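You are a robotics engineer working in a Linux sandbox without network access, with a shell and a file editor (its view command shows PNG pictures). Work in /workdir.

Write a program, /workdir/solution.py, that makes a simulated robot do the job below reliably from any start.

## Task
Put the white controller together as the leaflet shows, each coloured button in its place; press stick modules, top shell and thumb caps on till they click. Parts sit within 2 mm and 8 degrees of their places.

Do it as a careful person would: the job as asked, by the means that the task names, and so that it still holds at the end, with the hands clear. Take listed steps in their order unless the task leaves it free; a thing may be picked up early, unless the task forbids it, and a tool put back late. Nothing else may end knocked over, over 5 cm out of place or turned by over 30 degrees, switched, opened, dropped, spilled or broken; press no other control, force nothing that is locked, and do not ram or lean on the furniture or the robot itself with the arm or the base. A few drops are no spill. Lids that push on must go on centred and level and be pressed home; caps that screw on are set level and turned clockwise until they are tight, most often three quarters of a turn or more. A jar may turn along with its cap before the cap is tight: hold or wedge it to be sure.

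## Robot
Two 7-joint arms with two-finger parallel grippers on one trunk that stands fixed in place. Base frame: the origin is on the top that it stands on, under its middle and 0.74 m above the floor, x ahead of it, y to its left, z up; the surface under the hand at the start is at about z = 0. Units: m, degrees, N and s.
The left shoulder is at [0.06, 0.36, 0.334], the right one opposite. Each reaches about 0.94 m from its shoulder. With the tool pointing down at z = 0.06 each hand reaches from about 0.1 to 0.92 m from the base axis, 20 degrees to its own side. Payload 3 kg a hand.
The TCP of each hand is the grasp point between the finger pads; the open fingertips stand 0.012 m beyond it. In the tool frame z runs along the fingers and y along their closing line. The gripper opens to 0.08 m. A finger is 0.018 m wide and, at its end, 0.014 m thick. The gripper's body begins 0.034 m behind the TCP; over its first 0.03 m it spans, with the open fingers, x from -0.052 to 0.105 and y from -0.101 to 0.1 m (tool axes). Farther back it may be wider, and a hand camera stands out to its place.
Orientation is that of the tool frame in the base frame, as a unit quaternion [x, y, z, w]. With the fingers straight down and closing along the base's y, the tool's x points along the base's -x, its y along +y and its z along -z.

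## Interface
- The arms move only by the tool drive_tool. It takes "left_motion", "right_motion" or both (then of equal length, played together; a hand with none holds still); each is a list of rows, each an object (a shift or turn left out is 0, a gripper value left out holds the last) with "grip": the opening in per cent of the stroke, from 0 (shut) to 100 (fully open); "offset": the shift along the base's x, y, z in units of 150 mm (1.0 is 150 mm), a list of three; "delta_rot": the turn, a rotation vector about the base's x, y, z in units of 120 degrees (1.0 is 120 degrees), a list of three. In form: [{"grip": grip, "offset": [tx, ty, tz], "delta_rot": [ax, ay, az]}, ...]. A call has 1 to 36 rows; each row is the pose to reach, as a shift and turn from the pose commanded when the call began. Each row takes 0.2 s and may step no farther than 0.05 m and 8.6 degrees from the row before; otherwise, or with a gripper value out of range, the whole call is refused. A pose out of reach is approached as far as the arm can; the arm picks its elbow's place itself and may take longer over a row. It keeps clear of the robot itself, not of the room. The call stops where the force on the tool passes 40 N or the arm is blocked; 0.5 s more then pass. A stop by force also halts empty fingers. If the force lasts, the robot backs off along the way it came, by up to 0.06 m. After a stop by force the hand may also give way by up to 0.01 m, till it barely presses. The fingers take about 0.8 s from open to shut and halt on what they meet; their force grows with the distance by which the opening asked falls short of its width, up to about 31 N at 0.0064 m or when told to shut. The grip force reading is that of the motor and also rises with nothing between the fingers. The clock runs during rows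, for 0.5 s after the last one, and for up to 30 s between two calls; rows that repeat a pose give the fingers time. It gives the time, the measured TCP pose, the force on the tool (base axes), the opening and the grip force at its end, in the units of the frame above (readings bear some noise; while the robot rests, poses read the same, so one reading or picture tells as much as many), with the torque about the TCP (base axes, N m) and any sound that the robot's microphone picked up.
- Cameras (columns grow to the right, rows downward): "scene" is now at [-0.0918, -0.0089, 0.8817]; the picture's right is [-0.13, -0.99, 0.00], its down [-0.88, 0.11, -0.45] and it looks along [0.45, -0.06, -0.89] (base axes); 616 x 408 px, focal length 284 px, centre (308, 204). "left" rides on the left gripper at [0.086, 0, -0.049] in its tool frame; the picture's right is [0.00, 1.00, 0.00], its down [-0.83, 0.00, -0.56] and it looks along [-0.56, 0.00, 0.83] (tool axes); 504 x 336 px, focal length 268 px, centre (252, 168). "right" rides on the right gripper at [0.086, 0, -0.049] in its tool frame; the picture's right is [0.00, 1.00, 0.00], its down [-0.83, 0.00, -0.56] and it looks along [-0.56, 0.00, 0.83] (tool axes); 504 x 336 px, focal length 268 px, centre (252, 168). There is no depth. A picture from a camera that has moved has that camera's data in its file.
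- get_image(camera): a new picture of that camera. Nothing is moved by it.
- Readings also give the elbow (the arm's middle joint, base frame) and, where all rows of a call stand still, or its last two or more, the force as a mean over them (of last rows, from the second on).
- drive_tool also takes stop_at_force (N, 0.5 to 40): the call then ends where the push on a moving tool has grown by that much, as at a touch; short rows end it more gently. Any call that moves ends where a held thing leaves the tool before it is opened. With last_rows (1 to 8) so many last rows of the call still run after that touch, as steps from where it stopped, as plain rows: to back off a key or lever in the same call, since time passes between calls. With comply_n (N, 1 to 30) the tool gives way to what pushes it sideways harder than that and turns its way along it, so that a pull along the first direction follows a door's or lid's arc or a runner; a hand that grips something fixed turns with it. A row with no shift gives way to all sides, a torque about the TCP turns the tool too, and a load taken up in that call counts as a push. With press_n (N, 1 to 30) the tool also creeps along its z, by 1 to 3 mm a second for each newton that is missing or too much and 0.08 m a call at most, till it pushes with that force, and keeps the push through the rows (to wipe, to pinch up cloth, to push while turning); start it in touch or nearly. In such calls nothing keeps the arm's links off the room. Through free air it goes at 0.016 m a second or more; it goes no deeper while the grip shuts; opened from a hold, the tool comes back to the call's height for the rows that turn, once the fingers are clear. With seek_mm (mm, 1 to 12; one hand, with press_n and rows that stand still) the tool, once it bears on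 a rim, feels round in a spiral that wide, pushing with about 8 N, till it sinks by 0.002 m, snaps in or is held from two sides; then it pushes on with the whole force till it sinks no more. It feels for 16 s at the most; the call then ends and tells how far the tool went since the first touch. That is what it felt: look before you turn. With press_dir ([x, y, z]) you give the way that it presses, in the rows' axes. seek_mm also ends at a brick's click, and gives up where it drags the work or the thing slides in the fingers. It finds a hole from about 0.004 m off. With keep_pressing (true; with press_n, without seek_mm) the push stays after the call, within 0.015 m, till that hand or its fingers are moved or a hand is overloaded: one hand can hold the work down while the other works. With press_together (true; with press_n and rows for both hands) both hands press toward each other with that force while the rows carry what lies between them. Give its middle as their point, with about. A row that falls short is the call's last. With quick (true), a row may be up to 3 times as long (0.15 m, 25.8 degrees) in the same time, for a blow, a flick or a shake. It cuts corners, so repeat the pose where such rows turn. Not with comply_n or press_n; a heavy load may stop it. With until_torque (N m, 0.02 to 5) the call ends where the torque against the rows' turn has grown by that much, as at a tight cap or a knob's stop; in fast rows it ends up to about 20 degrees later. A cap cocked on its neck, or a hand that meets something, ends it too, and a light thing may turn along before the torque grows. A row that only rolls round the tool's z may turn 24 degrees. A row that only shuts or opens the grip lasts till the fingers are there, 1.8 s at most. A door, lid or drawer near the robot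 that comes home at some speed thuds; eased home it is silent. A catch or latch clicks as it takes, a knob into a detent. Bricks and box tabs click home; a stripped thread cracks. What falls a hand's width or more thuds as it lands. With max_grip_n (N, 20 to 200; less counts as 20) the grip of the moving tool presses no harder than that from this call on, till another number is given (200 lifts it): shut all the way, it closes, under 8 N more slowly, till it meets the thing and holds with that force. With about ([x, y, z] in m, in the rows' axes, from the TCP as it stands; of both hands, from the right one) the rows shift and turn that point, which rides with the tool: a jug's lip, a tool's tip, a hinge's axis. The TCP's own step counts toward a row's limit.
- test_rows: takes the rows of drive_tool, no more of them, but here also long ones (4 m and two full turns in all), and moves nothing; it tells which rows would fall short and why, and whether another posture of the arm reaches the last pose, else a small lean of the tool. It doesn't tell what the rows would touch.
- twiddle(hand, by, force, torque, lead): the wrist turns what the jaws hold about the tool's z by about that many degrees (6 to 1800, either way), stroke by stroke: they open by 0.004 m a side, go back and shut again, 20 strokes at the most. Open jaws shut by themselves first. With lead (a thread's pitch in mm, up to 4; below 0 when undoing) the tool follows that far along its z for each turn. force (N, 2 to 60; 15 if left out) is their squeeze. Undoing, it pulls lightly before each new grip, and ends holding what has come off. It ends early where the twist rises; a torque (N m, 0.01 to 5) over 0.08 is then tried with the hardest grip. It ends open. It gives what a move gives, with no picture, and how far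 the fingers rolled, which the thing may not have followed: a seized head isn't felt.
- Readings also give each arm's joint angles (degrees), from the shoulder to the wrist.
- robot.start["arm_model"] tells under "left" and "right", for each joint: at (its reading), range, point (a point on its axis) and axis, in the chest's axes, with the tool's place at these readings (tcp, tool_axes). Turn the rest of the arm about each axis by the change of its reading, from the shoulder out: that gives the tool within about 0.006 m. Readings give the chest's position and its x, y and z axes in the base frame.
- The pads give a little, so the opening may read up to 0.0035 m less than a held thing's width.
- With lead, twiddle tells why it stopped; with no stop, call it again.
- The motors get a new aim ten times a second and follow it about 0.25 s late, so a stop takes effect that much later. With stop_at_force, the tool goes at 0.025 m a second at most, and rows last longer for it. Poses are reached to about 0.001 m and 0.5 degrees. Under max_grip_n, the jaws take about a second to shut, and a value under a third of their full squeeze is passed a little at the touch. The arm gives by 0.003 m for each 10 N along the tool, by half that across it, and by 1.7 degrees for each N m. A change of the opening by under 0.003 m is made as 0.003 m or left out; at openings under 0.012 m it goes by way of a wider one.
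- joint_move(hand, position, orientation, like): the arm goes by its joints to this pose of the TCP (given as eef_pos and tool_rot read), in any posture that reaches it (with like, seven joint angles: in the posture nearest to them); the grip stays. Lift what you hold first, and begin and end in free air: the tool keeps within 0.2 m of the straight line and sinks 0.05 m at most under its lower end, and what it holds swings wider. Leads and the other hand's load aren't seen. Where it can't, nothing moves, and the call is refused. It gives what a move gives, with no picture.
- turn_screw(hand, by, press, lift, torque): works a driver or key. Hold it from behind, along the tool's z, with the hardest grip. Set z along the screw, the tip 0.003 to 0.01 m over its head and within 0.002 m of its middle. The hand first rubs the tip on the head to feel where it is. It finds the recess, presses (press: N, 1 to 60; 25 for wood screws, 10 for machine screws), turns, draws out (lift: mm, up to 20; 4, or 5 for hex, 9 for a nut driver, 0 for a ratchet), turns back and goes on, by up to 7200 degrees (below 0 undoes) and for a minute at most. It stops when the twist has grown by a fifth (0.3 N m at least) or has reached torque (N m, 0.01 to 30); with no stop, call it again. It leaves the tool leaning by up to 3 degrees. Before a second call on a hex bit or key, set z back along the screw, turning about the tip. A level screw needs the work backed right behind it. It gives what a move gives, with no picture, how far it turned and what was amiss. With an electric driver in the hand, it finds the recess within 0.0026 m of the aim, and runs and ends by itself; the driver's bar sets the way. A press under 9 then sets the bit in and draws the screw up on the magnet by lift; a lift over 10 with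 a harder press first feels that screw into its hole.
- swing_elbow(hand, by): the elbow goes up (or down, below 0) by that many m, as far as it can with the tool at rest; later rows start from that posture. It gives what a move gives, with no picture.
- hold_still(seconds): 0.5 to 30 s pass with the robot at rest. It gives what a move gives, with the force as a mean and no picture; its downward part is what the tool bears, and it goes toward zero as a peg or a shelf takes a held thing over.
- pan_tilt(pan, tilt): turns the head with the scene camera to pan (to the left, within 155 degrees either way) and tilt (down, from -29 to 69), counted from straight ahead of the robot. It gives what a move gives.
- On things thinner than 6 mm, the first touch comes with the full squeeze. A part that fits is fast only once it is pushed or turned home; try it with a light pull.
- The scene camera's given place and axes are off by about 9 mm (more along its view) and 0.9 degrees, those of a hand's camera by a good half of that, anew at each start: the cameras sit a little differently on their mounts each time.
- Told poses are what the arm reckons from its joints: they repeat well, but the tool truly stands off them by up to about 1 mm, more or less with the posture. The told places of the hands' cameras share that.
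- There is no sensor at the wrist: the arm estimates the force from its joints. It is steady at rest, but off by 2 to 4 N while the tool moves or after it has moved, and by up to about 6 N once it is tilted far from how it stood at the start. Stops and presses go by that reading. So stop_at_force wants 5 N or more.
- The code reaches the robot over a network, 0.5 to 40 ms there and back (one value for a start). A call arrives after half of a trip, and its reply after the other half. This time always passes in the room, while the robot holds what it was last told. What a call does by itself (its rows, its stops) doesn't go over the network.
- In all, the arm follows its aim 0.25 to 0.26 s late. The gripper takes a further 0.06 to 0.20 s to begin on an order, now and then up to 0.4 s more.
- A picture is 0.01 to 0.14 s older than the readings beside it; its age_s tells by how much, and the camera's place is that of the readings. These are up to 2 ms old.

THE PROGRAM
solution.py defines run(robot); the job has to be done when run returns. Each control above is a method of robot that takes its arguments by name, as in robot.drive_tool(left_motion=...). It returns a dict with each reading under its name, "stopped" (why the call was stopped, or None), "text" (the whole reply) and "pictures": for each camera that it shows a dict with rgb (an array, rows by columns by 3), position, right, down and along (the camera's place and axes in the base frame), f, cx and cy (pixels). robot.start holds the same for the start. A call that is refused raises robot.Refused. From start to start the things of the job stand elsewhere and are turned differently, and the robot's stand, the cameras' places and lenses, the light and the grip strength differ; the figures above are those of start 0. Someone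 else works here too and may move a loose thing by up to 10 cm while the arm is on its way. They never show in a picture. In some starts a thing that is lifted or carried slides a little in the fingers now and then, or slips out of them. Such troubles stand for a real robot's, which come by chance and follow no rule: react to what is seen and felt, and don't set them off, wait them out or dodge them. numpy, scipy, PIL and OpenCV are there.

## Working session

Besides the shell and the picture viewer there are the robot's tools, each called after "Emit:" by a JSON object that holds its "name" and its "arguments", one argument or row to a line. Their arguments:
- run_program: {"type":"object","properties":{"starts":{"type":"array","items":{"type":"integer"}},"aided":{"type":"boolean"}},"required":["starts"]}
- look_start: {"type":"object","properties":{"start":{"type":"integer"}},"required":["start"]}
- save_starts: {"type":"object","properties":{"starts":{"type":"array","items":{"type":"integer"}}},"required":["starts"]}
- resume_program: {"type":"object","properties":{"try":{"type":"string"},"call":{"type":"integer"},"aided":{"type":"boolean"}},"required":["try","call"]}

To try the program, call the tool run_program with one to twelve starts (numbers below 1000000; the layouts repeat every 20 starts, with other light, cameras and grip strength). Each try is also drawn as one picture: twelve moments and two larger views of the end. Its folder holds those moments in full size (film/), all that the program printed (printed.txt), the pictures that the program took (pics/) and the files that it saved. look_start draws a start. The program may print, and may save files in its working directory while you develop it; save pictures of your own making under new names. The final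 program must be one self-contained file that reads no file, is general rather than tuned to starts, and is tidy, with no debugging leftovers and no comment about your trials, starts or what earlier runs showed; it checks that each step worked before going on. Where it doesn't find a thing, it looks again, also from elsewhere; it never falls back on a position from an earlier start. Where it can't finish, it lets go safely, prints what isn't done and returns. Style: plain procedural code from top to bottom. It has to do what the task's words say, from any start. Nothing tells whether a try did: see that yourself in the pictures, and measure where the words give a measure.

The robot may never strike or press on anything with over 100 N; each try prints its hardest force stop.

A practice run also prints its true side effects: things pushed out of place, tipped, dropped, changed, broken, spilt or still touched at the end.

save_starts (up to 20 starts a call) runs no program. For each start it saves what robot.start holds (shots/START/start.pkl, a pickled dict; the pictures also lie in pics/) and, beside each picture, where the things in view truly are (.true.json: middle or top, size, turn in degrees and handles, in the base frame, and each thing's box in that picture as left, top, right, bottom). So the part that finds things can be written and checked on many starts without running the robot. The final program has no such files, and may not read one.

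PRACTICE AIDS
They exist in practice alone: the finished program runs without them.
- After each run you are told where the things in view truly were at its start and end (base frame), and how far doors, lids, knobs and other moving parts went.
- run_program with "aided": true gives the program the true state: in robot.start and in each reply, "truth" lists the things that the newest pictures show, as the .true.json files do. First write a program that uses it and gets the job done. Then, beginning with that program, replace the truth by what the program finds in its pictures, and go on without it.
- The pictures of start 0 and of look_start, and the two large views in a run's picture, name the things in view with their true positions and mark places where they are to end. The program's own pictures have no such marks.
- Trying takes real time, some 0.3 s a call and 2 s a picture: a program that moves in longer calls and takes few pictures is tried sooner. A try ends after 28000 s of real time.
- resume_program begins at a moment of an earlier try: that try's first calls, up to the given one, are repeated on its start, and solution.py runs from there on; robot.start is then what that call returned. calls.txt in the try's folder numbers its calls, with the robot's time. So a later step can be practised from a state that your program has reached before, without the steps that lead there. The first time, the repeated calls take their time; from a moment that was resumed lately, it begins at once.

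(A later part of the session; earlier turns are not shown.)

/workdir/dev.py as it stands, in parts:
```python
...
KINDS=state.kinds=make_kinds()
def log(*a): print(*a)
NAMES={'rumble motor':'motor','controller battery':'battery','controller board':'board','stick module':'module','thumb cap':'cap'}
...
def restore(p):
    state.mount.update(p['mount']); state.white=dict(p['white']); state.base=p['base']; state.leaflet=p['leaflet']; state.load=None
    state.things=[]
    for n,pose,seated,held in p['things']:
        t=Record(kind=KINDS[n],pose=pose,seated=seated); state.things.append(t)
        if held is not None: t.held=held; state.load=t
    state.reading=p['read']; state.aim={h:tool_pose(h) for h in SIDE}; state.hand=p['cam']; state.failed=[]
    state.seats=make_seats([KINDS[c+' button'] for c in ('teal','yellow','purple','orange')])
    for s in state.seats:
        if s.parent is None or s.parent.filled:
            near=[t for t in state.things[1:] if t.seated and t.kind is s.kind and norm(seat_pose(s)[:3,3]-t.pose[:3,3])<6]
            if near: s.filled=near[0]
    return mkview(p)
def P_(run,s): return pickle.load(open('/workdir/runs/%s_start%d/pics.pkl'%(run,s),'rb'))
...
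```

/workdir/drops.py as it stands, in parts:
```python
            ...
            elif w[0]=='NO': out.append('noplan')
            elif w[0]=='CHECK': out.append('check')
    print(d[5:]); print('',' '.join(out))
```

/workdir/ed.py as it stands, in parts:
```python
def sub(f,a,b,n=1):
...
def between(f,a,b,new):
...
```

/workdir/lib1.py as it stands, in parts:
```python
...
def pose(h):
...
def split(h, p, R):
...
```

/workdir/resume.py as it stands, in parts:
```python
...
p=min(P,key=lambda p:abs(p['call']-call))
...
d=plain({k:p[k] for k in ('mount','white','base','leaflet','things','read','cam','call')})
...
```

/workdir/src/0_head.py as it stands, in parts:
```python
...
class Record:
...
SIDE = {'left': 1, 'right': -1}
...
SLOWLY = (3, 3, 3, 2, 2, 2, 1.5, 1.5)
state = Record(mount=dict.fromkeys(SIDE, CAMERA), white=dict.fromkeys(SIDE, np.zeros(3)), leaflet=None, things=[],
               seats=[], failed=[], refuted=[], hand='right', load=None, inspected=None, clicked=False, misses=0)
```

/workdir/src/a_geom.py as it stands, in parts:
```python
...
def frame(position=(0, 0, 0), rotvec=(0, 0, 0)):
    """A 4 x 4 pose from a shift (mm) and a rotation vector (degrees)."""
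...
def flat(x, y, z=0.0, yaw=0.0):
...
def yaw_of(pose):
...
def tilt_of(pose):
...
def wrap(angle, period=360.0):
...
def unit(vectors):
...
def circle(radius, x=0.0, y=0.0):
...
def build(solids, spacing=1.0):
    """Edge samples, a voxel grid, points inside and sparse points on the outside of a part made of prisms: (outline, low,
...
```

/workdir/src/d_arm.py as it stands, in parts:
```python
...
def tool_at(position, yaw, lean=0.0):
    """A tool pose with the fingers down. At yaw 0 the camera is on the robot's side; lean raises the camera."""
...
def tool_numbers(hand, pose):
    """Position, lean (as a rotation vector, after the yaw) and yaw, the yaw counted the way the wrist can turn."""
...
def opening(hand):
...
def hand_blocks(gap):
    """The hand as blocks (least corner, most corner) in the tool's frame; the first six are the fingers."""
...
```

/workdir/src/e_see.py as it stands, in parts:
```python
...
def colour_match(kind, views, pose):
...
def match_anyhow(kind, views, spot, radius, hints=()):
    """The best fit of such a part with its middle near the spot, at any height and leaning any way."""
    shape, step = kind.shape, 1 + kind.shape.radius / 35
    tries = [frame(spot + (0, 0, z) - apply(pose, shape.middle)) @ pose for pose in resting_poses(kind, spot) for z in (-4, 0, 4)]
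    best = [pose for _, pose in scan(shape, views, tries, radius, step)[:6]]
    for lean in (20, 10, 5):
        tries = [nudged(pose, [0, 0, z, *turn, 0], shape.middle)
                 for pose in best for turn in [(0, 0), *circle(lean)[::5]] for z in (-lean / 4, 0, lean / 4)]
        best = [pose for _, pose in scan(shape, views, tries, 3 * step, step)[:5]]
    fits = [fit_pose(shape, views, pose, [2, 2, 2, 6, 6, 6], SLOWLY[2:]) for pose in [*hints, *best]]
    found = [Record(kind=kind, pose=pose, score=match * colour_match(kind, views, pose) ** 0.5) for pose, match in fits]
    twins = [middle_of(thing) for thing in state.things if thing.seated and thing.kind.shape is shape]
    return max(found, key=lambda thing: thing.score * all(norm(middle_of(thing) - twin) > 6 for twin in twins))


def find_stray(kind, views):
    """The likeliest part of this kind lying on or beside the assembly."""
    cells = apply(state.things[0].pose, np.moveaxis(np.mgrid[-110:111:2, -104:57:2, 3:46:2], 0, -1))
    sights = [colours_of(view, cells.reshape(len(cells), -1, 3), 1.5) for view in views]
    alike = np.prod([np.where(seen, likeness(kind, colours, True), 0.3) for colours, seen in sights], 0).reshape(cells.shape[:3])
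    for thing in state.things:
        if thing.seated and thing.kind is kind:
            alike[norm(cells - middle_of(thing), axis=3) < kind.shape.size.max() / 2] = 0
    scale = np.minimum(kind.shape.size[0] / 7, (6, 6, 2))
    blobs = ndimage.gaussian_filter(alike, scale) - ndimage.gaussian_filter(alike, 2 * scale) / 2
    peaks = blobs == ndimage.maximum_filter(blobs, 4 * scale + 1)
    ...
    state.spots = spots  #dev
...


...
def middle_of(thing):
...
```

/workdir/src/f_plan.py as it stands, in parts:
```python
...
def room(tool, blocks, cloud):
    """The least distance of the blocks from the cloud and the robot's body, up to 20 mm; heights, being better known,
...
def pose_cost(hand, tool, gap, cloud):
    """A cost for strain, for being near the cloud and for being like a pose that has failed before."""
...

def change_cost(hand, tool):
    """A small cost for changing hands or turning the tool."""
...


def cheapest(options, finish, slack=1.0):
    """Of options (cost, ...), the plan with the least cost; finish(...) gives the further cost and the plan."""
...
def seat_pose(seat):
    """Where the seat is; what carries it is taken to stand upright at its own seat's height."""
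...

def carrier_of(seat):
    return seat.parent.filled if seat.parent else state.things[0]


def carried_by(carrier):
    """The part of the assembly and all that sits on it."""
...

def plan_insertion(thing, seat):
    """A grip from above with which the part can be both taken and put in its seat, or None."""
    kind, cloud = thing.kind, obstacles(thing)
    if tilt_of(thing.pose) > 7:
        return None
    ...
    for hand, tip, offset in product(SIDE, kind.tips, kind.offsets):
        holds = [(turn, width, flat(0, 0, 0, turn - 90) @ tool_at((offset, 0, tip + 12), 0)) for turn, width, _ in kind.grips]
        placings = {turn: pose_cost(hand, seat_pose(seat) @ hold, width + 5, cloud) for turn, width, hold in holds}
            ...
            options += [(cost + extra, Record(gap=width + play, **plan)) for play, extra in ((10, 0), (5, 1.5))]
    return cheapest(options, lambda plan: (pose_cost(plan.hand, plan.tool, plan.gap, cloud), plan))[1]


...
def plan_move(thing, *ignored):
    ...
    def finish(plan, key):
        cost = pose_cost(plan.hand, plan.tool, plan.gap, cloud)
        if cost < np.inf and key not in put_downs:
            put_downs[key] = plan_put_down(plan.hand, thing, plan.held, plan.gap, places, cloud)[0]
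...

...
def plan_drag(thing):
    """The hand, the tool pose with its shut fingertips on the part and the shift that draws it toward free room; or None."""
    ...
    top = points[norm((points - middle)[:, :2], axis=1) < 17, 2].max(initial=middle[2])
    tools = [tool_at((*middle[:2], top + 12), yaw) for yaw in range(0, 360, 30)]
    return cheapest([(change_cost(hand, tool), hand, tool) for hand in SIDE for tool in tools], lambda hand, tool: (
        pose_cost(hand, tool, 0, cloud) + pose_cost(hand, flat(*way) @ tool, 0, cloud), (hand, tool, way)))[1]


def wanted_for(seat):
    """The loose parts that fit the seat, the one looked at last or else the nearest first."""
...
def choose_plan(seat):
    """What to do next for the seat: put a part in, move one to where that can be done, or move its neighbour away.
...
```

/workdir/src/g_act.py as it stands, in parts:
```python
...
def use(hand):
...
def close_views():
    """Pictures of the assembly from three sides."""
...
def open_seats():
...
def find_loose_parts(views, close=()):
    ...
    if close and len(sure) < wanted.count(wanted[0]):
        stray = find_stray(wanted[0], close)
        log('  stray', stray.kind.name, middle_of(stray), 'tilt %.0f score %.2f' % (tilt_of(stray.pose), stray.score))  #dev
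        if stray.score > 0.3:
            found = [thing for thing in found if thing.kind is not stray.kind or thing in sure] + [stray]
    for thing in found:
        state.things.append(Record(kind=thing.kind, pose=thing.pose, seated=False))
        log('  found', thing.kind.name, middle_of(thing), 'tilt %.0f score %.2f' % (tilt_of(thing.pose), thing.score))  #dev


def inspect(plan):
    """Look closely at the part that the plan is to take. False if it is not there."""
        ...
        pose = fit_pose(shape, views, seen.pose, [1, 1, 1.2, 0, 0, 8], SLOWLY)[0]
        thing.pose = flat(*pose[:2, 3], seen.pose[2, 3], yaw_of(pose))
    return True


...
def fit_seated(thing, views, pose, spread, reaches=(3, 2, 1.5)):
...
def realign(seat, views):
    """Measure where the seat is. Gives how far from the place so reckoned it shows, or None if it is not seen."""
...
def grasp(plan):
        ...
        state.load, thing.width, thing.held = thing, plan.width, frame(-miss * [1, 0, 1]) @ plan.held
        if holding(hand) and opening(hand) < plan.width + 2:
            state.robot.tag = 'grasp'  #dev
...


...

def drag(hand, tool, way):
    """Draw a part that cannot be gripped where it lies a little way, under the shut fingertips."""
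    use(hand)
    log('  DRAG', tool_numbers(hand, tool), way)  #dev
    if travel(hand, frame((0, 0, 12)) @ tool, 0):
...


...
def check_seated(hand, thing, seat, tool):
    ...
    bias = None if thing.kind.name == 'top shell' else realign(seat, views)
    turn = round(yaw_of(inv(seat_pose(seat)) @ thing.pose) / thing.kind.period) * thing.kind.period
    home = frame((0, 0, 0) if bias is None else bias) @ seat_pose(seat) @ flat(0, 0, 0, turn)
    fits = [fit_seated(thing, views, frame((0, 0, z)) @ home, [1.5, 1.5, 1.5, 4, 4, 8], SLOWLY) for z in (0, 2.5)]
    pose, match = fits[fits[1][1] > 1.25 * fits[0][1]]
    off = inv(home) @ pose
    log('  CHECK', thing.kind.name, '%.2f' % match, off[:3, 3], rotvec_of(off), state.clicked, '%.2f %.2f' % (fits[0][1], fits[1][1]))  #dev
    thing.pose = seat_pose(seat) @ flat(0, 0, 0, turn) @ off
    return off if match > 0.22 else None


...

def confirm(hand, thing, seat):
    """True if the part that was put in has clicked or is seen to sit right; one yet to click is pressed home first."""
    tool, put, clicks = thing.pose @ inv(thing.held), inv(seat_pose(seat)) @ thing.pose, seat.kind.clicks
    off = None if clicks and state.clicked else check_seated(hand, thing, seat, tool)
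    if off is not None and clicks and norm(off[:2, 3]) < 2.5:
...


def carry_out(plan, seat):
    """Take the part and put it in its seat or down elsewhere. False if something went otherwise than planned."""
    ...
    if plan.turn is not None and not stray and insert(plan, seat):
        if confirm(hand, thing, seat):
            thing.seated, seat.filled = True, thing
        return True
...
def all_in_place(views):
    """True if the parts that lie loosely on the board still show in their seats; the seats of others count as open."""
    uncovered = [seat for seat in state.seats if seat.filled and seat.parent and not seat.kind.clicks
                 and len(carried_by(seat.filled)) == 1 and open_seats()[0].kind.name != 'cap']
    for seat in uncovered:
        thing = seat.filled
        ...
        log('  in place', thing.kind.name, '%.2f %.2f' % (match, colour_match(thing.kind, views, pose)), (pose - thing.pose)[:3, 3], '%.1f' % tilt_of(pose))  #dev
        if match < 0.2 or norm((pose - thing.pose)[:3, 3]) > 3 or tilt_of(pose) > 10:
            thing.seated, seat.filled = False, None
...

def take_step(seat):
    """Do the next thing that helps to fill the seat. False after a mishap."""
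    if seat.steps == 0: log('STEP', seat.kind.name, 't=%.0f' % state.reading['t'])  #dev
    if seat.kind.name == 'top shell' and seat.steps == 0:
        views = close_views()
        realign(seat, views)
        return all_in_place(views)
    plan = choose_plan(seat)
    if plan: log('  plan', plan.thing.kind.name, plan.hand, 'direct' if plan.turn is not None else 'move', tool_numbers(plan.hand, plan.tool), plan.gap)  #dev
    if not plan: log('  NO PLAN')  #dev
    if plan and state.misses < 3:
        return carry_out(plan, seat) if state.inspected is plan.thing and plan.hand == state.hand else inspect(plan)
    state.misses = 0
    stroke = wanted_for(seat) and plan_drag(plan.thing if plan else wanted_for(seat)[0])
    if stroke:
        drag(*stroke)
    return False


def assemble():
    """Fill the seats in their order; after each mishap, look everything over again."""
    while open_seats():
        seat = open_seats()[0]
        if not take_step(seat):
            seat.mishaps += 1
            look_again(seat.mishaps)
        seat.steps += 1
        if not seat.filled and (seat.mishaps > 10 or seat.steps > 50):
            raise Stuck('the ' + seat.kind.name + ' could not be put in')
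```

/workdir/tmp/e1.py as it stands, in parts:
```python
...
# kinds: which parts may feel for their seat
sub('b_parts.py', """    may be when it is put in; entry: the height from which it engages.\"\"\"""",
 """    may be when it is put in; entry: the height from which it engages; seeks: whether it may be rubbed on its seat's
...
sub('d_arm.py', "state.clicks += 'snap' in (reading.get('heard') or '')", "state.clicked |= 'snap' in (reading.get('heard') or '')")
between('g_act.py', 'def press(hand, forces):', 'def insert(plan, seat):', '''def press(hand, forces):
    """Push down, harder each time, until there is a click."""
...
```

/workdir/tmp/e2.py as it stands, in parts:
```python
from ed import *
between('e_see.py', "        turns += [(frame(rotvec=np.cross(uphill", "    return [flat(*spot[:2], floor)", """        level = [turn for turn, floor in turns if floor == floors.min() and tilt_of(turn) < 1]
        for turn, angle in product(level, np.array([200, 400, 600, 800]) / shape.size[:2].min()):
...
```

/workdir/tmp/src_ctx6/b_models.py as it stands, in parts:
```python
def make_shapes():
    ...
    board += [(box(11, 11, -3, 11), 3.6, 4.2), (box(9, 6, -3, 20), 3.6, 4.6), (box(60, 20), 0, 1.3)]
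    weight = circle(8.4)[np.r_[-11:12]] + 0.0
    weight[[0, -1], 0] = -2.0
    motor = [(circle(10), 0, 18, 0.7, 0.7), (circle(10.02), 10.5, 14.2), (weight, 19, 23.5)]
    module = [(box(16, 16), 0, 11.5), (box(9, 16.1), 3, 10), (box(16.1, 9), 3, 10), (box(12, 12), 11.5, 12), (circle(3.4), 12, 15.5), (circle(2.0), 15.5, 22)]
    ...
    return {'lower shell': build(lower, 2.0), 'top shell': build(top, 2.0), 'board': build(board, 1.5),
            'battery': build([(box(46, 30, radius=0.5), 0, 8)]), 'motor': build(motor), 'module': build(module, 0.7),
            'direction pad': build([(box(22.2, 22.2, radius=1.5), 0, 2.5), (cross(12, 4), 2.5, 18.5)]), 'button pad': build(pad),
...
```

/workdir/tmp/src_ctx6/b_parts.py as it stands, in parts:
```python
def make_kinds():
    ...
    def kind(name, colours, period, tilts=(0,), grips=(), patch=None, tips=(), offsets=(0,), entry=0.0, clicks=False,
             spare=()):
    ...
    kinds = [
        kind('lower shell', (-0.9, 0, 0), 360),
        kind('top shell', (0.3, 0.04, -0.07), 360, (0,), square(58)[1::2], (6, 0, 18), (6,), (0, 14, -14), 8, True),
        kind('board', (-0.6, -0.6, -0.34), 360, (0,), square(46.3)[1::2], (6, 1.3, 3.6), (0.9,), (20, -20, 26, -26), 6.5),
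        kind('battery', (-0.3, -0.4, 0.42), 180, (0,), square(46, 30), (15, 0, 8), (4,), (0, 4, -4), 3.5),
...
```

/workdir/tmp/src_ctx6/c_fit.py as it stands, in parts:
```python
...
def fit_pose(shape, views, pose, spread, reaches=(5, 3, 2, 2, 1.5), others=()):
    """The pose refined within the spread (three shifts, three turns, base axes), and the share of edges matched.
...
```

View /workdir/tmp/v.png

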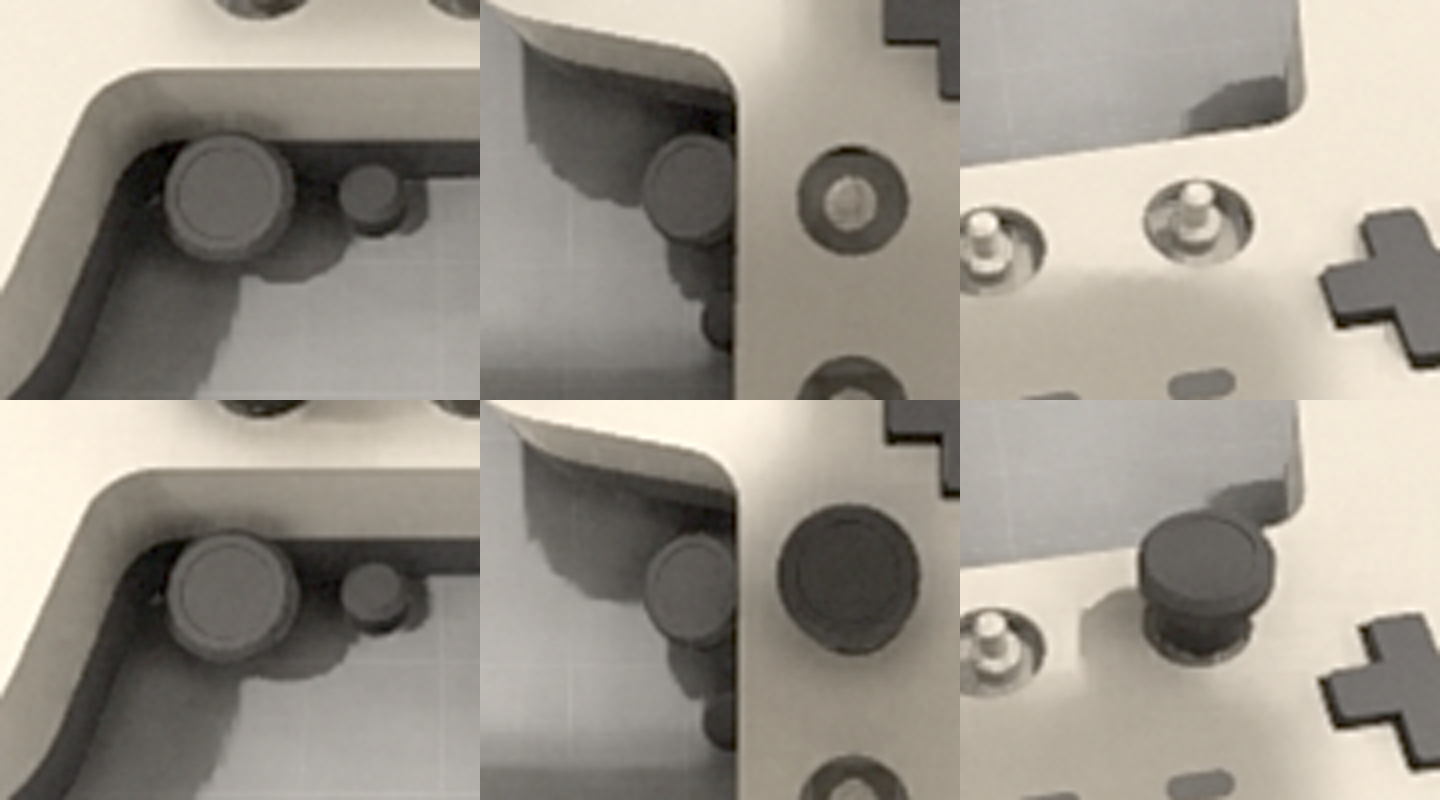

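```bash
cd /workdir && cp -r src tmp/src_ctx7 && python - <<'E'
from ed import *
# motor weight
sub('b_models.py','''    weight = circle(8.4)[np.r_[-11:12]] + 0.0
    weight[[0, -1], 0] = -2.0
''','''    weight = np.vstack([(-1.6, -7.9), circle(8.05)[np.r_[-10:11]], (-1.6, 7.9)])
''')
sub('b_models.py','(weight, 19, 23.5)]','(weight, 19, 23.8)]')
sub('b_models.py',"'motor': build(motor),","'motor': build(motor), 'weight': build([(weight, 23.4, 23.8)], 0.5),")
sub('b_parts.py',"        kind('lower shell', (-0.9, 0, 0), 360),\n","        kind('lower shell', (-0.9, 0, 0), 360),\n        kind('weight', (), 360),\n")
sub('e_see.py','''def find_stray(kind, views):
''','''def with_true_turn(kind, views, pose):
    """The pose; a motor's is first turned so that the top of its weight fits."""
    if kind.name != 'motor':
        return pose
    fits = [fit_pose(state.kinds['weight'].shape, views, pose @ flat(0, 0, 0, yaw), [1, 1, 1.2, 0, 0, 8], SLOWLY) for yaw in (-8, 0, 8)]
    return pose @ flat(0, 0, 0, yaw_of(inv(pose) @ max(fits, key=lambda fit: fit[1])[0]))


def find_stray(kind, views):
''')
# twins
sub('e_see.py','''    found = [Record(kind=kind, pose=pose, score=match * colour_match(kind, views, pose) ** 0.5) for pose, match in fits]
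    twins = [middle_of(thing) for thing in state.things if thing.seated and thing.kind.shape is shape]
    return max(found, key=lambda thing: thing.score * all(norm(middle_of(thing) - twin) > 6 for twin in twins))
''','''    found = [Record(kind=kind, pose=pose, score=match * colour_match(kind, views, pose) ** 0.5) for pose, match in fits]
    for thing, twin in product(found, state.things):
        if twin.seated and twin.kind.shape is shape and norm(middle_of(thing) - middle_of(twin)) < 0.6 * shape.size[0] + 2:
            thing.score = 0.0
    return max(found, key=lambda thing: thing.score)
''')
sub('g_act.py','''        stray = find_stray(wanted[0], close)
        log('  stray', stray.kind.name, middle_of(stray), 'tilt %.0f score %.2f' % (tilt_of(stray.pose), stray.score))  #dev
        if stray.score > 0.3:
            found = [thing for thing in found if thing.kind is not stray.kind or thing in sure] + [stray]
''','''        for some, least in ((close, 0.3), (close[:2], 0.38), (close[1:], 0.38)):
            stray = find_stray(wanted[0], some)
            log('  stray', stray.kind.name, middle_of(stray), 'tilt %.0f score %.2f' % (tilt_of(stray.pose), stray.score))  #dev
            if stray.score > least:
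                found = [thing for thing in found if thing.kind is not stray.kind or thing in sure] + [stray]
                break
''')
sub('g_act.py','''        thing.pose = flat(*pose[:2, 3], seen.pose[2, 3], yaw_of(pose))
''','''        thing.pose = with_true_turn(thing.kind, views, flat(*pose[:2, 3], seen.pose[2, 3], yaw_of(pose)))
''')
sub('g_act.py','''    off = inv(home) @ pose
''','''    off = inv(home) @ with_true_turn(thing.kind, views, pose)
''')
sub('g_act.py','opening(hand) < plan.width + 2:','opening(hand) < plan.width + 1:')
# swept volume
sub('f_plan.py','''def change_cost(hand, tool):''','''def taking_cost(plan, cloud):
    """The cost of the plan's tool pose; infinite if the fingers, in closing, would catch something else."""
    cost = pose_cost(plan.hand, plan.tool, plan.gap, cloud)
    return cost if cost < np.inf and room(plan.tool, hand_blocks(plan.width + 1), cloud) > 0 else np.inf


def change_cost(hand, tool):''')
sub('f_plan.py','(pose_cost(plan.hand, plan.tool, plan.gap, cloud), plan))[1]','(taking_cost(plan, cloud), plan))[1]')
sub('f_plan.py','''        cost = pose_cost(plan.hand, plan.tool, plan.gap, cloud)
        if cost < np.inf and key''','''        cost = taking_cost(plan, cloud)
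        if cost < np.inf and key''')
sub('f_plan.py','if tilt_of(thing.pose) > 7:','if tilt_of(thing.pose) > kind.patch[2] / 2.5:')
sub('f_plan.py','''def plan_insertion(thing, seat):''','''def hold_at(turn, offset, tip):
    """The tool's pose in a part's frame for a grip from above."""
    return flat(0, 0, 0, turn - 90) @ tool_at((offset, 0, tip + 12), 0)


def plan_insertion(thing, seat):''')
sub('f_plan.py','flat(0, 0, 0, turn - 90) @ tool_at((offset, 0, tip + 12), 0)) for turn, width, _ in kind.grips]','hold_at(turn, offset, tip)) for turn, width, _ in kind.grips]')
E
python t25.py 028 16 1 2; python t25.py 028 3 0 1;  python t25.py 028 14 0 2
```

```text
1 140 battery [417.02  13.48  41.77] tilt 32 score 0.14 stray False truth ([0.431, 0.011, 0.011], 0) 8s
   plan ('right', array([418.7 ,  12.39,  50.42,  -0.  , -32.  ,   0.  , 147.24]), 56) 0s
   drag ('right', array([417.02,  13.48,  65.41,   0.  ,   0.  ,   0.  , 180.  ]), array([ -8.65, -26.63]))
2 514 top shell [319.61 -79.27  13.67] tilt 6 score 0.16 stray True truth ([0.397, 0.21, 0.016], 0) 24s
   plan ('left', array([296.81, -75.31,  21.74,   0.  ,   0.  ,   0.  , -84.81]), 68) 2s
   drag ('left', array([ 319.61,  -79.27,   35.66,    0.  ,    0.  ,    0.  , -180.  ]), array([ 19.8, -19.8]))
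0 111 battery [334.52  29.79  14.77] tilt 2 score 0.73 stray True truth ([0.335, 0.03, 0.014], 0) 8s
   plan ('left', array([ 342.52,   29.82,   25.06,    0.  ,    0.  ,    0.  , -179.79]), 56) 2s
   drag None
1 152 battery [335.47  29.02  13.99] tilt 1 score 0.77 stray True truth ([0.335, 0.03, 0.014], 0) 7s
   plan ('right', array([339.55,  29.02,  25.99,   0.  ,   0.  ,   0.  , 179.31]), 56) 6s
   drag None
0 133 motor [289.84  88.27  22.43] tilt 0 score 0.60 stray True truth ([0.29, 0.089, 0.022], 0) 19s
   plan ('left', array([ 287.86,   88.17,   35.47,    0.  ,  -11.  ,    0.  , -176.94]), 30) 22s
   drag ('right', array([289.84,  88.27,  46.37,   0.  ,   0.  ,   0.  , 120.  ]), array([ -8.65, -26.63]))
2 261 motor [314.91 -16.03  20.32] tilt 89 score 0.51 stray True truth ([0.315, -0.016, 0.02], 90) 21s
   plan ('right', array([315.42, -16.78,  30.67,   0.  ,  39.  ,   0.  , 124.25]), 30) 2s
   drag ('left', array([ 314.91,  -16.03,   42.36,    0.  ,    0.  ,    0.  , -180.  ]), array([-19.8,  19.8]))
```

```bash
cd /workdir && python - <<'E'
from ed import *
sub('g_act.py','''def confirm(hand, thing, seat):
    """True if the part that was put in has clicked or is seen to sit right; one yet to click is pressed home first."""
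    tool, put, clicks = thing.pose @ inv(thing.held), inv(seat_pose(seat)) @ thing.pose, seat.kind.clicks
''','''def confirm(hand, thing, seat, tool):
    """True if the part that was put in has clicked or is seen to sit right; one yet to click is pressed home first."""
    put, clicks = squared(thing, seat), seat.kind.clicks
''')
sub('g_act.py','''    turn = round(yaw_of(inv(seat_pose(seat)) @ thing.pose) / thing.kind.period) * thing.kind.period
    home = frame((0, 0, 0) if bias is None else bias) @ seat_pose(seat) @ flat(0, 0, 0, turn)
''','''    put = seat_pose(seat) @ squared(thing, seat)
    home = frame((0, 0, 0) if bias is None else bias) @ put
''')
sub('g_act.py','''    thing.pose = seat_pose(seat) @ flat(0, 0, 0, turn) @ off
''','''    thing.pose = put @ off
''')
sub('g_act.py','''        if confirm(hand, thing, seat):
''','''        if confirm(hand, thing, seat, thing.pose @ inv(thing.held)):
''')
sub('f_plan.py','''def carrier_of(seat):''','''def squared(thing, seat):
    """Of the turns with which the part fits its seat, the one nearest to how it lies."""
    return flat(0, 0, 0, round(yaw_of(inv(seat_pose(seat)) @ thing.pose) / thing.kind.period) * thing.kind.period)


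def lies_in(thing, seat):
    """True if the part lies much as it should in the seat, though perhaps not all the way down."""
    off = inv(seat_pose(seat) @ squared(thing, seat)) @ thing.pose
    return norm(off[:2, 3]) < 3 and off[2, 3] < thing.kind.entry and tilt_of(off) < 10 and abs(yaw_of(off)) < 8


def carrier_of(seat):''')
between('g_act.py','def take_step(seat):','def assemble():','''def take_step(seat):
    """Do the next thing that helps to fill the seat. False after a mishap."""
    if seat.steps == 0: log('STEP', seat.kind.name, 't=%.0f' % state.reading['t'])  #dev
    if seat.kind.name == 'top shell' and seat.steps == 0:
        views = close_views()
        realign(seat, views)
        return all_in_place(views)
    for thing in wanted_for(seat):
        if not thing.checked and lies_in(thing, seat):
            log('  LIES IN')  #dev
            tools = [seat_pose(seat) @ hold_at(turn, 0, seat.kind.tips[0]) for turn, _, _ in seat.kind.grips]
            state.clicked, thing.checked = False, True
            if confirm(state.hand, thing, seat, min(tools, key=partial(strain, state.hand))):
                thing.seated, seat.filled = True, thing
            return True
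    plan = choose_plan(seat)
    if plan: log('  plan', plan.thing.kind.name, plan.hand, 'direct' if plan.turn is not None else 'move', tool_numbers(plan.hand, plan.tool), plan.gap)  #dev
    if not plan: log('  NO PLAN')  #dev
    if plan and state.misses < 3:
        return carry_out(plan, seat) if state.inspected is plan.thing and plan.hand == state.hand else inspect(plan)
    state.misses += 2 if state.inspected else 3
    if state.misses >= 3 and wanted_for(seat):
        state.misses = 0
        drag(plan.thing if plan else wanted_for(seat)[0])
    return False


''')
sub('g_act.py','''def drag(hand, tool, way):
    """Draw a part that cannot be gripped where it lies a little way, under the shut fingertips."""
    use(hand)
''','''def drag(thing):
    """Draw a part that cannot be gripped where it lies a little way, under the shut fingertips."""
    stroke = plan_drag(thing)
    if not stroke:
        return
    hand, tool, way = stroke
    use(hand)
''')
sub('g_act.py','Record(kind=thing.kind, pose=thing.pose, seated=False))','Record(kind=thing.kind, pose=thing.pose, seated=False, checked=False))')
sub('g_act.py','''    uncovered = [seat for seat in state.seats if seat.filled and seat.parent and not seat.kind.clicks
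                 and len(carried_by(seat.filled)) == 1 and open_seats()[0].kind.name != 'cap']
''','''    uncovered = [seat for seat in state.seats if seat.filled and seat.kind.name != 'battery' and not seat.kind.clicks
                 and len(carried_by(seat.filled)) == 1 and open_seats()[0].kind.name != 'cap']
''')
sub('g_act.py','''"""True if the parts that lie loosely on the board still show in their seats; the seats of others count as open."""''','''"""True if the parts that lie loose and open to view still show in their seats; the seats of others count as open."""''')
E
sed -i 's/t=Record(kind=KINDS\[n\],pose=pose,seated=seated)/t=Record(kind=KINDS[n],pose=pose,seated=seated,checked=False)/' dev.py; grep -n 'seated' resume.py
cat > t28.py <<'E'
from dev import *
import sys, dev
out=[]
dev.log=lambda *a:out.append(a)
for s in (0,2,3,4,5,6,12,13,15,16,17):
    P=P_('028',s); C=[p for p in P if p['name']=='close']; R=[]
    for k in range(len(C)//3):
        V=[restore(p) for p in C[3*k:3*k+3]]
        if not open_seats() or open_seats()[0].kind.name=='cap': continue
        for t in state.things:
            if t.seated and t.kind.name in('motor','board') and len(carried_by(t))==1:
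                pose, match = fit_seated(t, V, t.pose, [1, 1, 1, 4, 4, 2]); pose=with_true_turn(t.kind,V,pose)
                T=min([x for p in C[3*k:3*k+3] for x in p['truth'] if NAMES.get(x['name'],x['name'])==t.kind.name],key=lambda x:norm(1000*np.array(x['centre'])-middle_of(t)),default=None)
                R.append('%s%d %.2f d%.1f t%.0f y%.0f/%s'%(t.kind.name[0],k,match,norm((pose-t.pose)[:3,3]),tilt_of(pose),wrap(yaw_of(pose)+90),T and '%d'%(T['yaw']+90)))
    print(s,'; '.join(R[:10]))
E
python t28.py; python - <<'E'
from dev import *
P=P_('028',16); C=[p for p in P if p['name']=='close']
for k in (3,4):
    V=[restore(p) for p in C[3*k:3*k+3]]; kind=KINDS['cap']; state.things=[t for t in state.things if t.seated]
    for some in (V,V[:2],V[1:]):
        f=find_stray(kind,some); print(C[3*k]['call'],middle_of(f),tilt_of(f.pose),f.score)
    f=find_stray(kind,V[:2]); f.seated=False; state.things.append(f); plan=choose_plan(open_seats()[0]); print(plan and (plan.hand,tool_numbers(plan.hand,plan.tool),plan.gap), plan_drag(f))
E
```

```text
21:    state.things=[Record(kind=state.kinds[n],pose=A(pose),seated=seated) for n,pose,seated,held in p['things']]
25:        if t.seated:
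27:    todo=[t for t in state.things[1:] if t.seated]
0 m0 0.63 d1.1 t1 y-2/-1; m1 0.61 d1.0 t2 y1/-1; m1 0.62 d1.3 t4 y0/1; m2 0.63 d0.8 t2 y-2/-1; m2 0.64 d0.6 t1 y-4/1; m3 0.62 d1.4 t2 y-2/-1; m3 0.65 d0.9 t0 y-5/1; m4 0.62 d1.2 t2 y1/-1; m4 0.61 d0.6 t2 y1/1
2 m1 0.67 d0.8 t2 y-0/1; m1 0.63 d0.3 t1 y-4/-2
3 
4 m0 0.60 d0.7 t2 y-1/-2; m0 0.60 d0.9 t2 y-3/-2; m1 0.51 d0.7 t2 y4/-2; m1 0.59 d1.1 t3 y-3/-2; m2 0.60 d0.6 t1 y-1/-2; m2 0.60 d0.9 t2 y-2/-2; m3 0.54 d0.9 t2 y-6/-2; m3 0.57 d1.0 t3 y-2/-2; m4 0.60 d0.6 t2 y2/-2; m4 0.60 d0.8 t1 y-1/-2
5 m0 0.59 d0.8 t2 y-1/-1; m0 0.59 d1.1 t3 y-4/-4; m1 0.58 d0.9 t2 y-3/-2; m1 0.59 d0.6 t2 y-6/-5
6 m0 0.56 d0.3 t2 y-0/-2; m0 0.59 d0.6 t1 y-1/0
12 m3 0.56 d0.9 t2 y2/2; m3 0.54 d0.9 t1 y1/0; m4 0.54 d1.3 t3 y2/2; m4 0.51 d0.8 t1 y1/0
13 m3 0.67 d0.4 t1 y1/1; m4 0.60 d0.8 t2 y0/1; m5 0.61 d0.9 t2 y1/1; m5 0.58 d0.4 t1 y-5/2; m6 0.59 d0.9 t2 y0/1; m6 0.59 d0.8 t1 y3/1; m7 0.69 d0.1 t1 y0/1; m7 0.69 d0.9 t1 y1/1; b7 0.65 d0.2 t0 y0/0; m8 0.59 d0.6 t2 y1/1
15 m4 0.64 d0.9 t1 y2/2; m5 0.24 d1.6 t4 y-7/-29; m6 0.25 d1.0 t1 y-20/30; m7 0.25 d1.9 t5 y-5/-29; m8 0.25 d1.2 t2 y-13/6; m9 0.24 d1.1 t3 y-6/4; m10 0.22 d0.9 t3 y-6/6; m11 0.24 d0.5 t1 y-6/0; m12 0.23 d0.6 t1 y-7/-10; m13 0.25 d1.1 t3 y-1/-7
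16 m2 0.65 d0.7 t2 y-0/0; m2 0.66 d0.8 t1 y1/2
17 m0 0.52 d1.3 t2 y-3/-4; m0 0.50 d1.0 t3 y4/0; m1 0.53 d1.2 t3 y-2/-4; m1 0.50 d0.8 t3 y-1/0; m2 0.54 d1.2 t3 y-3/-4; m2 0.51 d0.9 t4 y-1/0; m3 0.53 d1.2 t3 y-2/-4; m3 0.51 d1.1 t4 y-1/0; m4 0.49 d0.9 t3 y-4/-4; m4 0.49 d1.7 t5 y-3/0
580 [280.78  65.46  30.17] 79.36238059331629 0.25029357203508706
580 [300.61  50.82  15.56] 16.52687287315996 0.5002890729424848
580 [368.25  66.21  18.93] 78.65863974240848 0.29878151466447045
None None
645 [300.41  50.46  15.18] 15.19390966510352 0.43395271056552487
645 [300.68  50.84  15.87] 19.58035415368614 0.4799661940348066
645 [291.81  55.18  -1.45] 35.293406964398464 0.4162317850194731
None None
```

```bash
cd /workdir && python - <<'E'
from ed import *
sub('f_plan.py','''    tools = [tool_at((*middle[:2], top + 12), yaw) for yaw in range(0, 360, 30)]
    return cheapest([(change_cost(hand, tool), hand, tool) for hand in SIDE for tool in tools], lambda hand, tool: (
        pose_cost(hand, tool, 0, cloud) + pose_cost(hand, flat(*way) @ tool, 0, cloud), (hand, tool, way)))[1]
''','''    tools = [(aside, tool_at((*middle[:2] + aside * unit(way), top + 12), yaw)) for aside in (0, 5, 10) for yaw in range(0, 360, 30)]
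    options = [(aside / 2 + change_cost(hand, tool), hand, tool) for hand in SIDE for aside, tool in tools]
    return cheapest(options, lambda hand, tool: (
        pose_cost(hand, tool, 0, cloud) + pose_cost(hand, flat(*way) @ tool, 0, cloud), (hand, tool, way)))[1]
''')
E
sed -i "s/pose=A(pose),seated=seated)/pose=A(pose),seated=seated,checked=False)/" resume.py
python - <<'E'
from dev import *
P=P_('028',16); C=[p for p in P if p['name']=='close']
for k in (4,):
    V=[restore(p) for p in C[3*k:3*k+3]]; kind=KINDS['cap']; state.things=[t for t in state.things if t.seated]
    f=find_stray(kind,V[:2]); f.seated=False; state.things.append(f); d=plan_drag(f); print(d and (d[0],tool_numbers(*d[:2]),d[2]))
E
cat runs/02[4578]_start*/log.txt | grep '^  in place\|^  CHECK' | python -c "
import sys,re,collections
S=collections.defaultdict(list)
for l in sys.stdin:
    m=re.match(r'  (in place|CHECK) ([a-z ]+) ([\d.]+)( [\d.]+)?',l); S[m[1],m[2].split()[-1] if 'pad' not in m[2] else m[2]].append((float(m[3]),m[4]))
for k,v in sorted(S.items()): print(k,len(v),sorted(v,key=lambda x:x[0])[:7])
"
```

```text
('right', array([290.8 ,  49.27,  37.36,   0.  ,   0.  ,   0.  , 180.  ]), array([-27.66,  -4.38]))
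('CHECK', 'battery') 28 [(0.67, None), (0.69, None), (0.73, None), (0.74, None), (0.74, None), (0.77, None), (0.77, None)]
('CHECK', 'board') 27 [(0.46, None), (0.5, None), (0.52, None), (0.53, None), (0.53, None), (0.54, None), (0.54, None)]
('CHECK', 'button') 106 [(0.26, None), (0.31, None), (0.33, None), (0.33, None), (0.36, None), (0.37, None), (0.37, None)]
('CHECK', 'button pad') 26 [(0.51, None), (0.52, None), (0.56, None), (0.58, None), (0.59, None), (0.6, None), (0.61, None)]
('CHECK', 'direction pad') 26 [(0.36, None), (0.45, None), (0.45, None), (0.46, None), (0.49, None), (0.5, None), (0.51, None)]
('CHECK', 'module') 2 [(0.58, None), (0.73, None)]
('CHECK', 'motor') 56 [(0.44, None), (0.44, None), (0.45, None), (0.48, None), (0.5, None), (0.5, None), (0.5, None)]
('CHECK', 'shell') 17 [(0.14, None), (0.14, None), (0.19, None), (0.49, None), (0.57, None), (0.57, None), (0.63, None)]
('in place', 'button') 55 [(0.48, ' 0.97'), (0.5, ' 0.98'), (0.51, ' 0.89'), (0.51, ' 0.80'), (0.52, ' 0.98'), (0.52, ' 0.97'), (0.52, ' 0.96')]
('in place', 'direction pad') 20 [(0.42, ' 0.95'), (0.49, ' 0.98'), (0.49, ' 0.94'), (0.5, ' 0.96'), (0.5, ' 0.96'), (0.5, ' 0.96'), (0.51, ' 0.97')]
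```

```bash
cd /workdir && python - <<'E'
from ed import *
sub('g_act.py','if match < 0.2 or norm((pose - thing.pose)[:3, 3]) > 3','if match < 0.32 or norm((pose - thing.pose)[:3, 3]) > 3')
sub('g_act.py','return off if match > 0.22 else None','return off if match > (0.22 if thing.kind.name.endswith(\' button\') else 0.3) else None')
E
sed -i "s/            elif w\[0\]=='CHECK'/            elif w[0]=='LIES': out.append('liesin')\n            elif w[0]=='CHECK'/" drops.py
./mk.sh exp/drop.py && python -m pyflakes solution.py 2>/dev/null | head; python t3.py 2>&1 | tail -15
```

```text
(no output)
```

```bash
cd /workdir && cat t3.py | head -50; nproc
```

```text
from dev import *
import sys, dev
dev.log=lambda *a:None
for s in map(int,sys.argv[1:]):
    P,V=prepared(s); L=[mkview(p) for p in P if p['name'] in('leaflet','dots')]
    state.leaflet,m=find_leaflet(L[:2]); b=read_buttons(L); print(s,[k.name for k in b]); state.seats=make_seats(b)
    state.things=[Record(kind=KINDS['lower shell'],pose=state.base,seated=True)]
    find_loose_parts(V)
    state.hand='right'; state.aim={h:tool_at((400,0,100),45) for h in SIDE}
    for seat in state.seats:
        thing=[t for t in state.things if t.kind is seat.kind and not t.seated][0]; out='  %-13s %s t%.0f'%(seat.kind.name,middle_of(thing)[:2].round(),tilt_of(thing.pose))
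        for k in range(4):
            t0=time.time(); plan=plan_insertion(thing,seat) or plan_move(thing)
            if not plan: out+=' NO PLAN'; break
            n=tool_numbers(plan.hand,plan.tool); state.hand=plan.hand
            out+=' | %s yaw %.0f lean %.0f room %.1f'%(plan.hand[0],n[6],n[4],room(plan.tool,hand_blocks(plan.gap),obstacles(thing)))
            if plan.turn is not None:
                T=seat_pose(seat)@plan.turn@inv(plan.held); out+=' -> yaw %.0f room %.1f held %s %.0fs'%(tool_numbers(plan.hand,T)[6],room(T,hand_blocks(plan.width+5),obstacles(thing)),plan.held[:3,3].round(1)[[0,2]],time.time()-t0); state.aim[plan.hand]=T; break
            T=plan_put_down(plan.hand,thing,plan.held,plan.gap,free_spots(thing),obstacles(thing))[1]; n=tool_numbers(plan.hand,T); state.aim[plan.hand]=T
            thing.pose=T@plan.held; out+=' => %s yaw %.0f lean %.0f tilt %.0f fall %.1f %.0fs'%(n[:2].round(),n[6],n[4],tilt_of(thing.pose),righting(thing.kind,plan.held)[2],time.time()-t0)
            if tilt_of(thing.pose)<25: thing.pose=flat(*thing.pose[:2,3],state.base[2,3],yaw_of(thing.pose))
        (print(out,flush=True) if k or not plan or 'v' in sys.argv[0] else None); thing.pose=seat_pose(seat); thing.seated=True; seat.filled=thing
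2
```

```bash
cd /workdir && (timeout 560 python t3.py 20 22 23 24 26 2>&1 | cut -c1-210 > tmp/a.txt &  timeout 560 python t3.py 27 33 35 36 38 2>&1 | cut -c1-210 > tmp/b.txt; wait); cat tmp/a.txt tmp/b.txt
```

```text
20 ['teal button', 'yellow button', 'purple button', 'orange button']
  battery       [454. -48.] t0 | r yaw 14 lean 0 room 14.3 => [431. -28.] yaw 0 lean 0 tilt 0 fall 0.0 0s | r yaw 90 lean 0 room 11.3 -> yaw 181 room 2.1 held [-0. 16.] 0s
  board         [271. 226.] t0 | r yaw 130 lean 0 room 20.0 => [275. 231.] yaw 240 lean 0 tilt 0 fall 0.0 0s | r yaw 60 lean 0 room 20.0 -> yaw 91 room 1.2 held [20.  12.9] 0s
  module        [ 294. -130.] t96 | r yaw 129 lean 51 room 2.9 => [ 350. -114.] yaw 150 lean -32 tilt 13 fall 0.0 1s | r yaw 150 lean 0 room 20.0 -> yaw 91 room 10.9 held [-0. 18.] 1s
  module        [ 324. -181.] t92 | l yaw -128 lean 39 room 2.2 => [ 353. -169.] yaw -180 lean -32 tilt 21 fall 1.6 0s | l yaw -180 lean 0 room 20.0 -> yaw -89 room 9.3 held [-0. 18.] 0s
  button pad    [ 483. -221.] t15 | l yaw -4 lean 0 room 5.4 => [ 396. -185.] yaw -210 lean -15 tilt 0 fall 0.4 1s | l yaw -210 lean 0 room 16.1 -> yaw -89 room 4.9 held [ 0. 15.] 0s
22 ['teal button', 'yellow button', 'purple button', 'orange button']
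  button pad    [ 487. -227.] t14 | r yaw 170 lean -11 room 4.9 => [ 419. -169.] yaw 30 lean 3 tilt 0 fall 1.2 1s | r yaw 75 lean 0 room 19.7 -> yaw 90 room 4.8 held [ 0. 15.] 0s
23 ['teal button', 'yellow button', 'purple button', 'orange button']
  module        [325. -88.] t90 | r yaw 4 lean 51 room 6.7 => [ 365. -134.] yaw 150 lean -32 tilt 7 fall 0.0 1s | r yaw 150 lean 0 room 20.0 -> yaw 90 room 9.2 held [-0. 18.] 0s
  button pad    [ 281. -248.] t16 | l yaw -81 lean 0 room 10.0 => [ 346. -183.] yaw -210 lean -16 tilt 0 fall 0.0 1s | l yaw -165 lean 0 room 13.4 -> yaw -90 room 4.8 held [ 0. 15.] 0s
24 ['teal button', 'yellow button', 'purple button', 'orange button']
  motor         [499. -19.] t89 | r yaw -8 lean -11 room 7.3 => [ 420. -134.] yaw 120 lean -10 tilt 90 fall 0.0 11s | r yaw 120 lean 51 room 8.3 => [ 401. -136.] yaw 120 lean -32 tilt 7 fall 0.7 1s | r yaw 120 
  module        [320. -76.] t91 | l yaw -173 lean 39 room 3.7 => [386. -90.] yaw -180 lean -32 tilt 20 fall 0.7 2s | l yaw -180 lean 0 room 20.0 -> yaw -180 room 9.9 held [-0. 18.] 0s
  direction pad [ 485. -192.] t26 | l yaw -2 lean 0 room 5.5 => [ 417. -151.] yaw -120 lean -26 tilt 0 fall 0.0 0s | l yaw -120 lean 0 room 20.0 -> yaw -90 room 6.3 held [-0. 18.] 0s
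26 ['teal button', 'yellow button', 'purple button', 'orange button']
  motor         [504. -15.] t89 | r yaw -2 lean -11 room 13.2 => [400. -93.] yaw 90 lean -10 tilt 90 fall 0.0 13s | r yaw 90 lean 51 room 7.8 => [402. -93.] yaw 120 lean -32 tilt 7 fall 0.9 0s | r yaw 120 lean 
  module        [324. -77.] t90 | l yaw -145 lean 39 room 5.1 => [ 348. -114.] yaw -210 lean -32 tilt 19 fall 0.7 0s | l yaw -210 lean 0 room 20.0 -> yaw -179 room 9.7 held [-0. 18.] 0s
  module        [ 294. -165.] t84 | l yaw -231 lean -32 room 9.2 => [ 320. -136.] yaw -90 lean 51 tilt 1 fall 0.5 1s | l yaw -90 lean 0 room 20.0 -> yaw -89 room 9.3 held [ 0. 18.] 0s
  direction pad [ 163. -253.] t0 | l yaw -95 lean -22 room 6.2 => [ 324. -205.] yaw -120 lean -22 tilt 0 fall 0.0 2s | l yaw -120 lean 0 room 20.0 -> yaw -89 room 6.0 held [ 0. 18.] 0s
27 ['teal button', 'yellow button', 'purple button', 'orange button']
  direction pad [ 308. -252.] t25 | l yaw -65 lean 0 room 5.8 => [ 317. -208.] yaw -120 lean -24 tilt 0 fall 0.0 4s | l yaw -120 lean 0 room 19.4 -> yaw -91 room 6.1 held [ 0. 18.] 0s
Traceback (most recent call last):
  File "/workdir/t3.py", line 6, in <module>
    state.leaflet,m=find_leaflet(L[:2]); b=read_buttons(L); print(s,[k.name for k in b]); state.seats=make_seats(b)
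                                                                                     ^
TypeError: 'NoneType' object is not iterable
```

```bash
cd /workdir && (timeout 560 python t3.py 35 36 2>&1 | cut -c1-210 > tmp/a.txt &  timeout 560 python t3.py 38 21 2>&1 | cut -c1-210 > tmp/b.txt; wait); cat tmp/a.txt tmp/b.txt | cut -c1-150
```

```text
35 ['teal button', 'yellow button', 'purple button', 'orange button']
  module        [328. -87.] t91 | l yaw -127 lean -22 room 10.6 => [ 436. -156.] yaw -120 lean 51 tilt 18 fall 0.0 1s | l yaw -120 lean 0 room 11.1 ->
  orange button [482.  14.] t90 | l yaw -3 lean 0 room 4.9 => [414. -98.] yaw -120 lean -0 tilt 90 fall 0.0 24s | l yaw -120 lean 51 room 20.0 => [ 38
36 ['teal button', 'yellow button', 'purple button', 'orange button']
  motor         [491.  96.] t91 | r yaw 1 lean 0 room 8.6 => [435. -30.] yaw 120 lean -1 tilt 90 fall 0.0 22s | r yaw 120 lean 51 room 6.4 => [ 400. -
  button pad    [ 476. -198.] t21 | l yaw -185 lean -11 room 6.7 => [ 392. -191.] yaw 0 lean 10 tilt 0 fall 0.7 1s | l yaw -0 lean 0 room 15.1 -> yaw 
38 ['teal button', 'yellow button', 'purple button', 'orange button']
  board         [232. 213.] t3 NO PLAN
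  module        [242. -93.] t88 | l yaw -140 lean -22 room 5.4 => [ 292. -138.] yaw -60 lean 51 tilt 15 fall 1.2 1s | l yaw -60 lean 0 room 20.0 -> ya
  direction pad [ 275. -245.] t26 | l yaw -121 lean -11 room 7.3 => [ 290. -189.] yaw -150 lean -32 tilt 1 fall 0.0 1s | l yaw -150 lean 0 room 20.0 -
  orange button [442. 192.] t91 | l yaw -0 lean 0 room 4.8 => [369. -88.] yaw -120 lean -1 tilt 90 fall 0.0 36s | l yaw -120 lean 51 room 20.0 => [ 31
21 ['teal button', 'yellow button', 'purple button', 'orange button']
  battery       [ 469. -274.] t0 | r yaw 41 lean 0 room 7.0 => [ 446. -290.] yaw 0 lean 0 tilt 0 fall 0.0 1s | r yaw 90 lean 0 room 10.8 -> yaw 180 ro
  module        [ 308. -183.] t89 | l yaw -149 lean -22 room 9.0 => [ 413. -253.] yaw -150 lean 51 tilt 16 fall 0.0 1s | l yaw -150 lean 0 room 20.0 -
  direction pad [ 348. -424.] t0 | l yaw -79 lean -22 room 20.0 => [ 338. -310.] yaw -120 lean -22 tilt 0 fall 0.0 1s | l yaw -120 lean 0 room 19.3 ->
```

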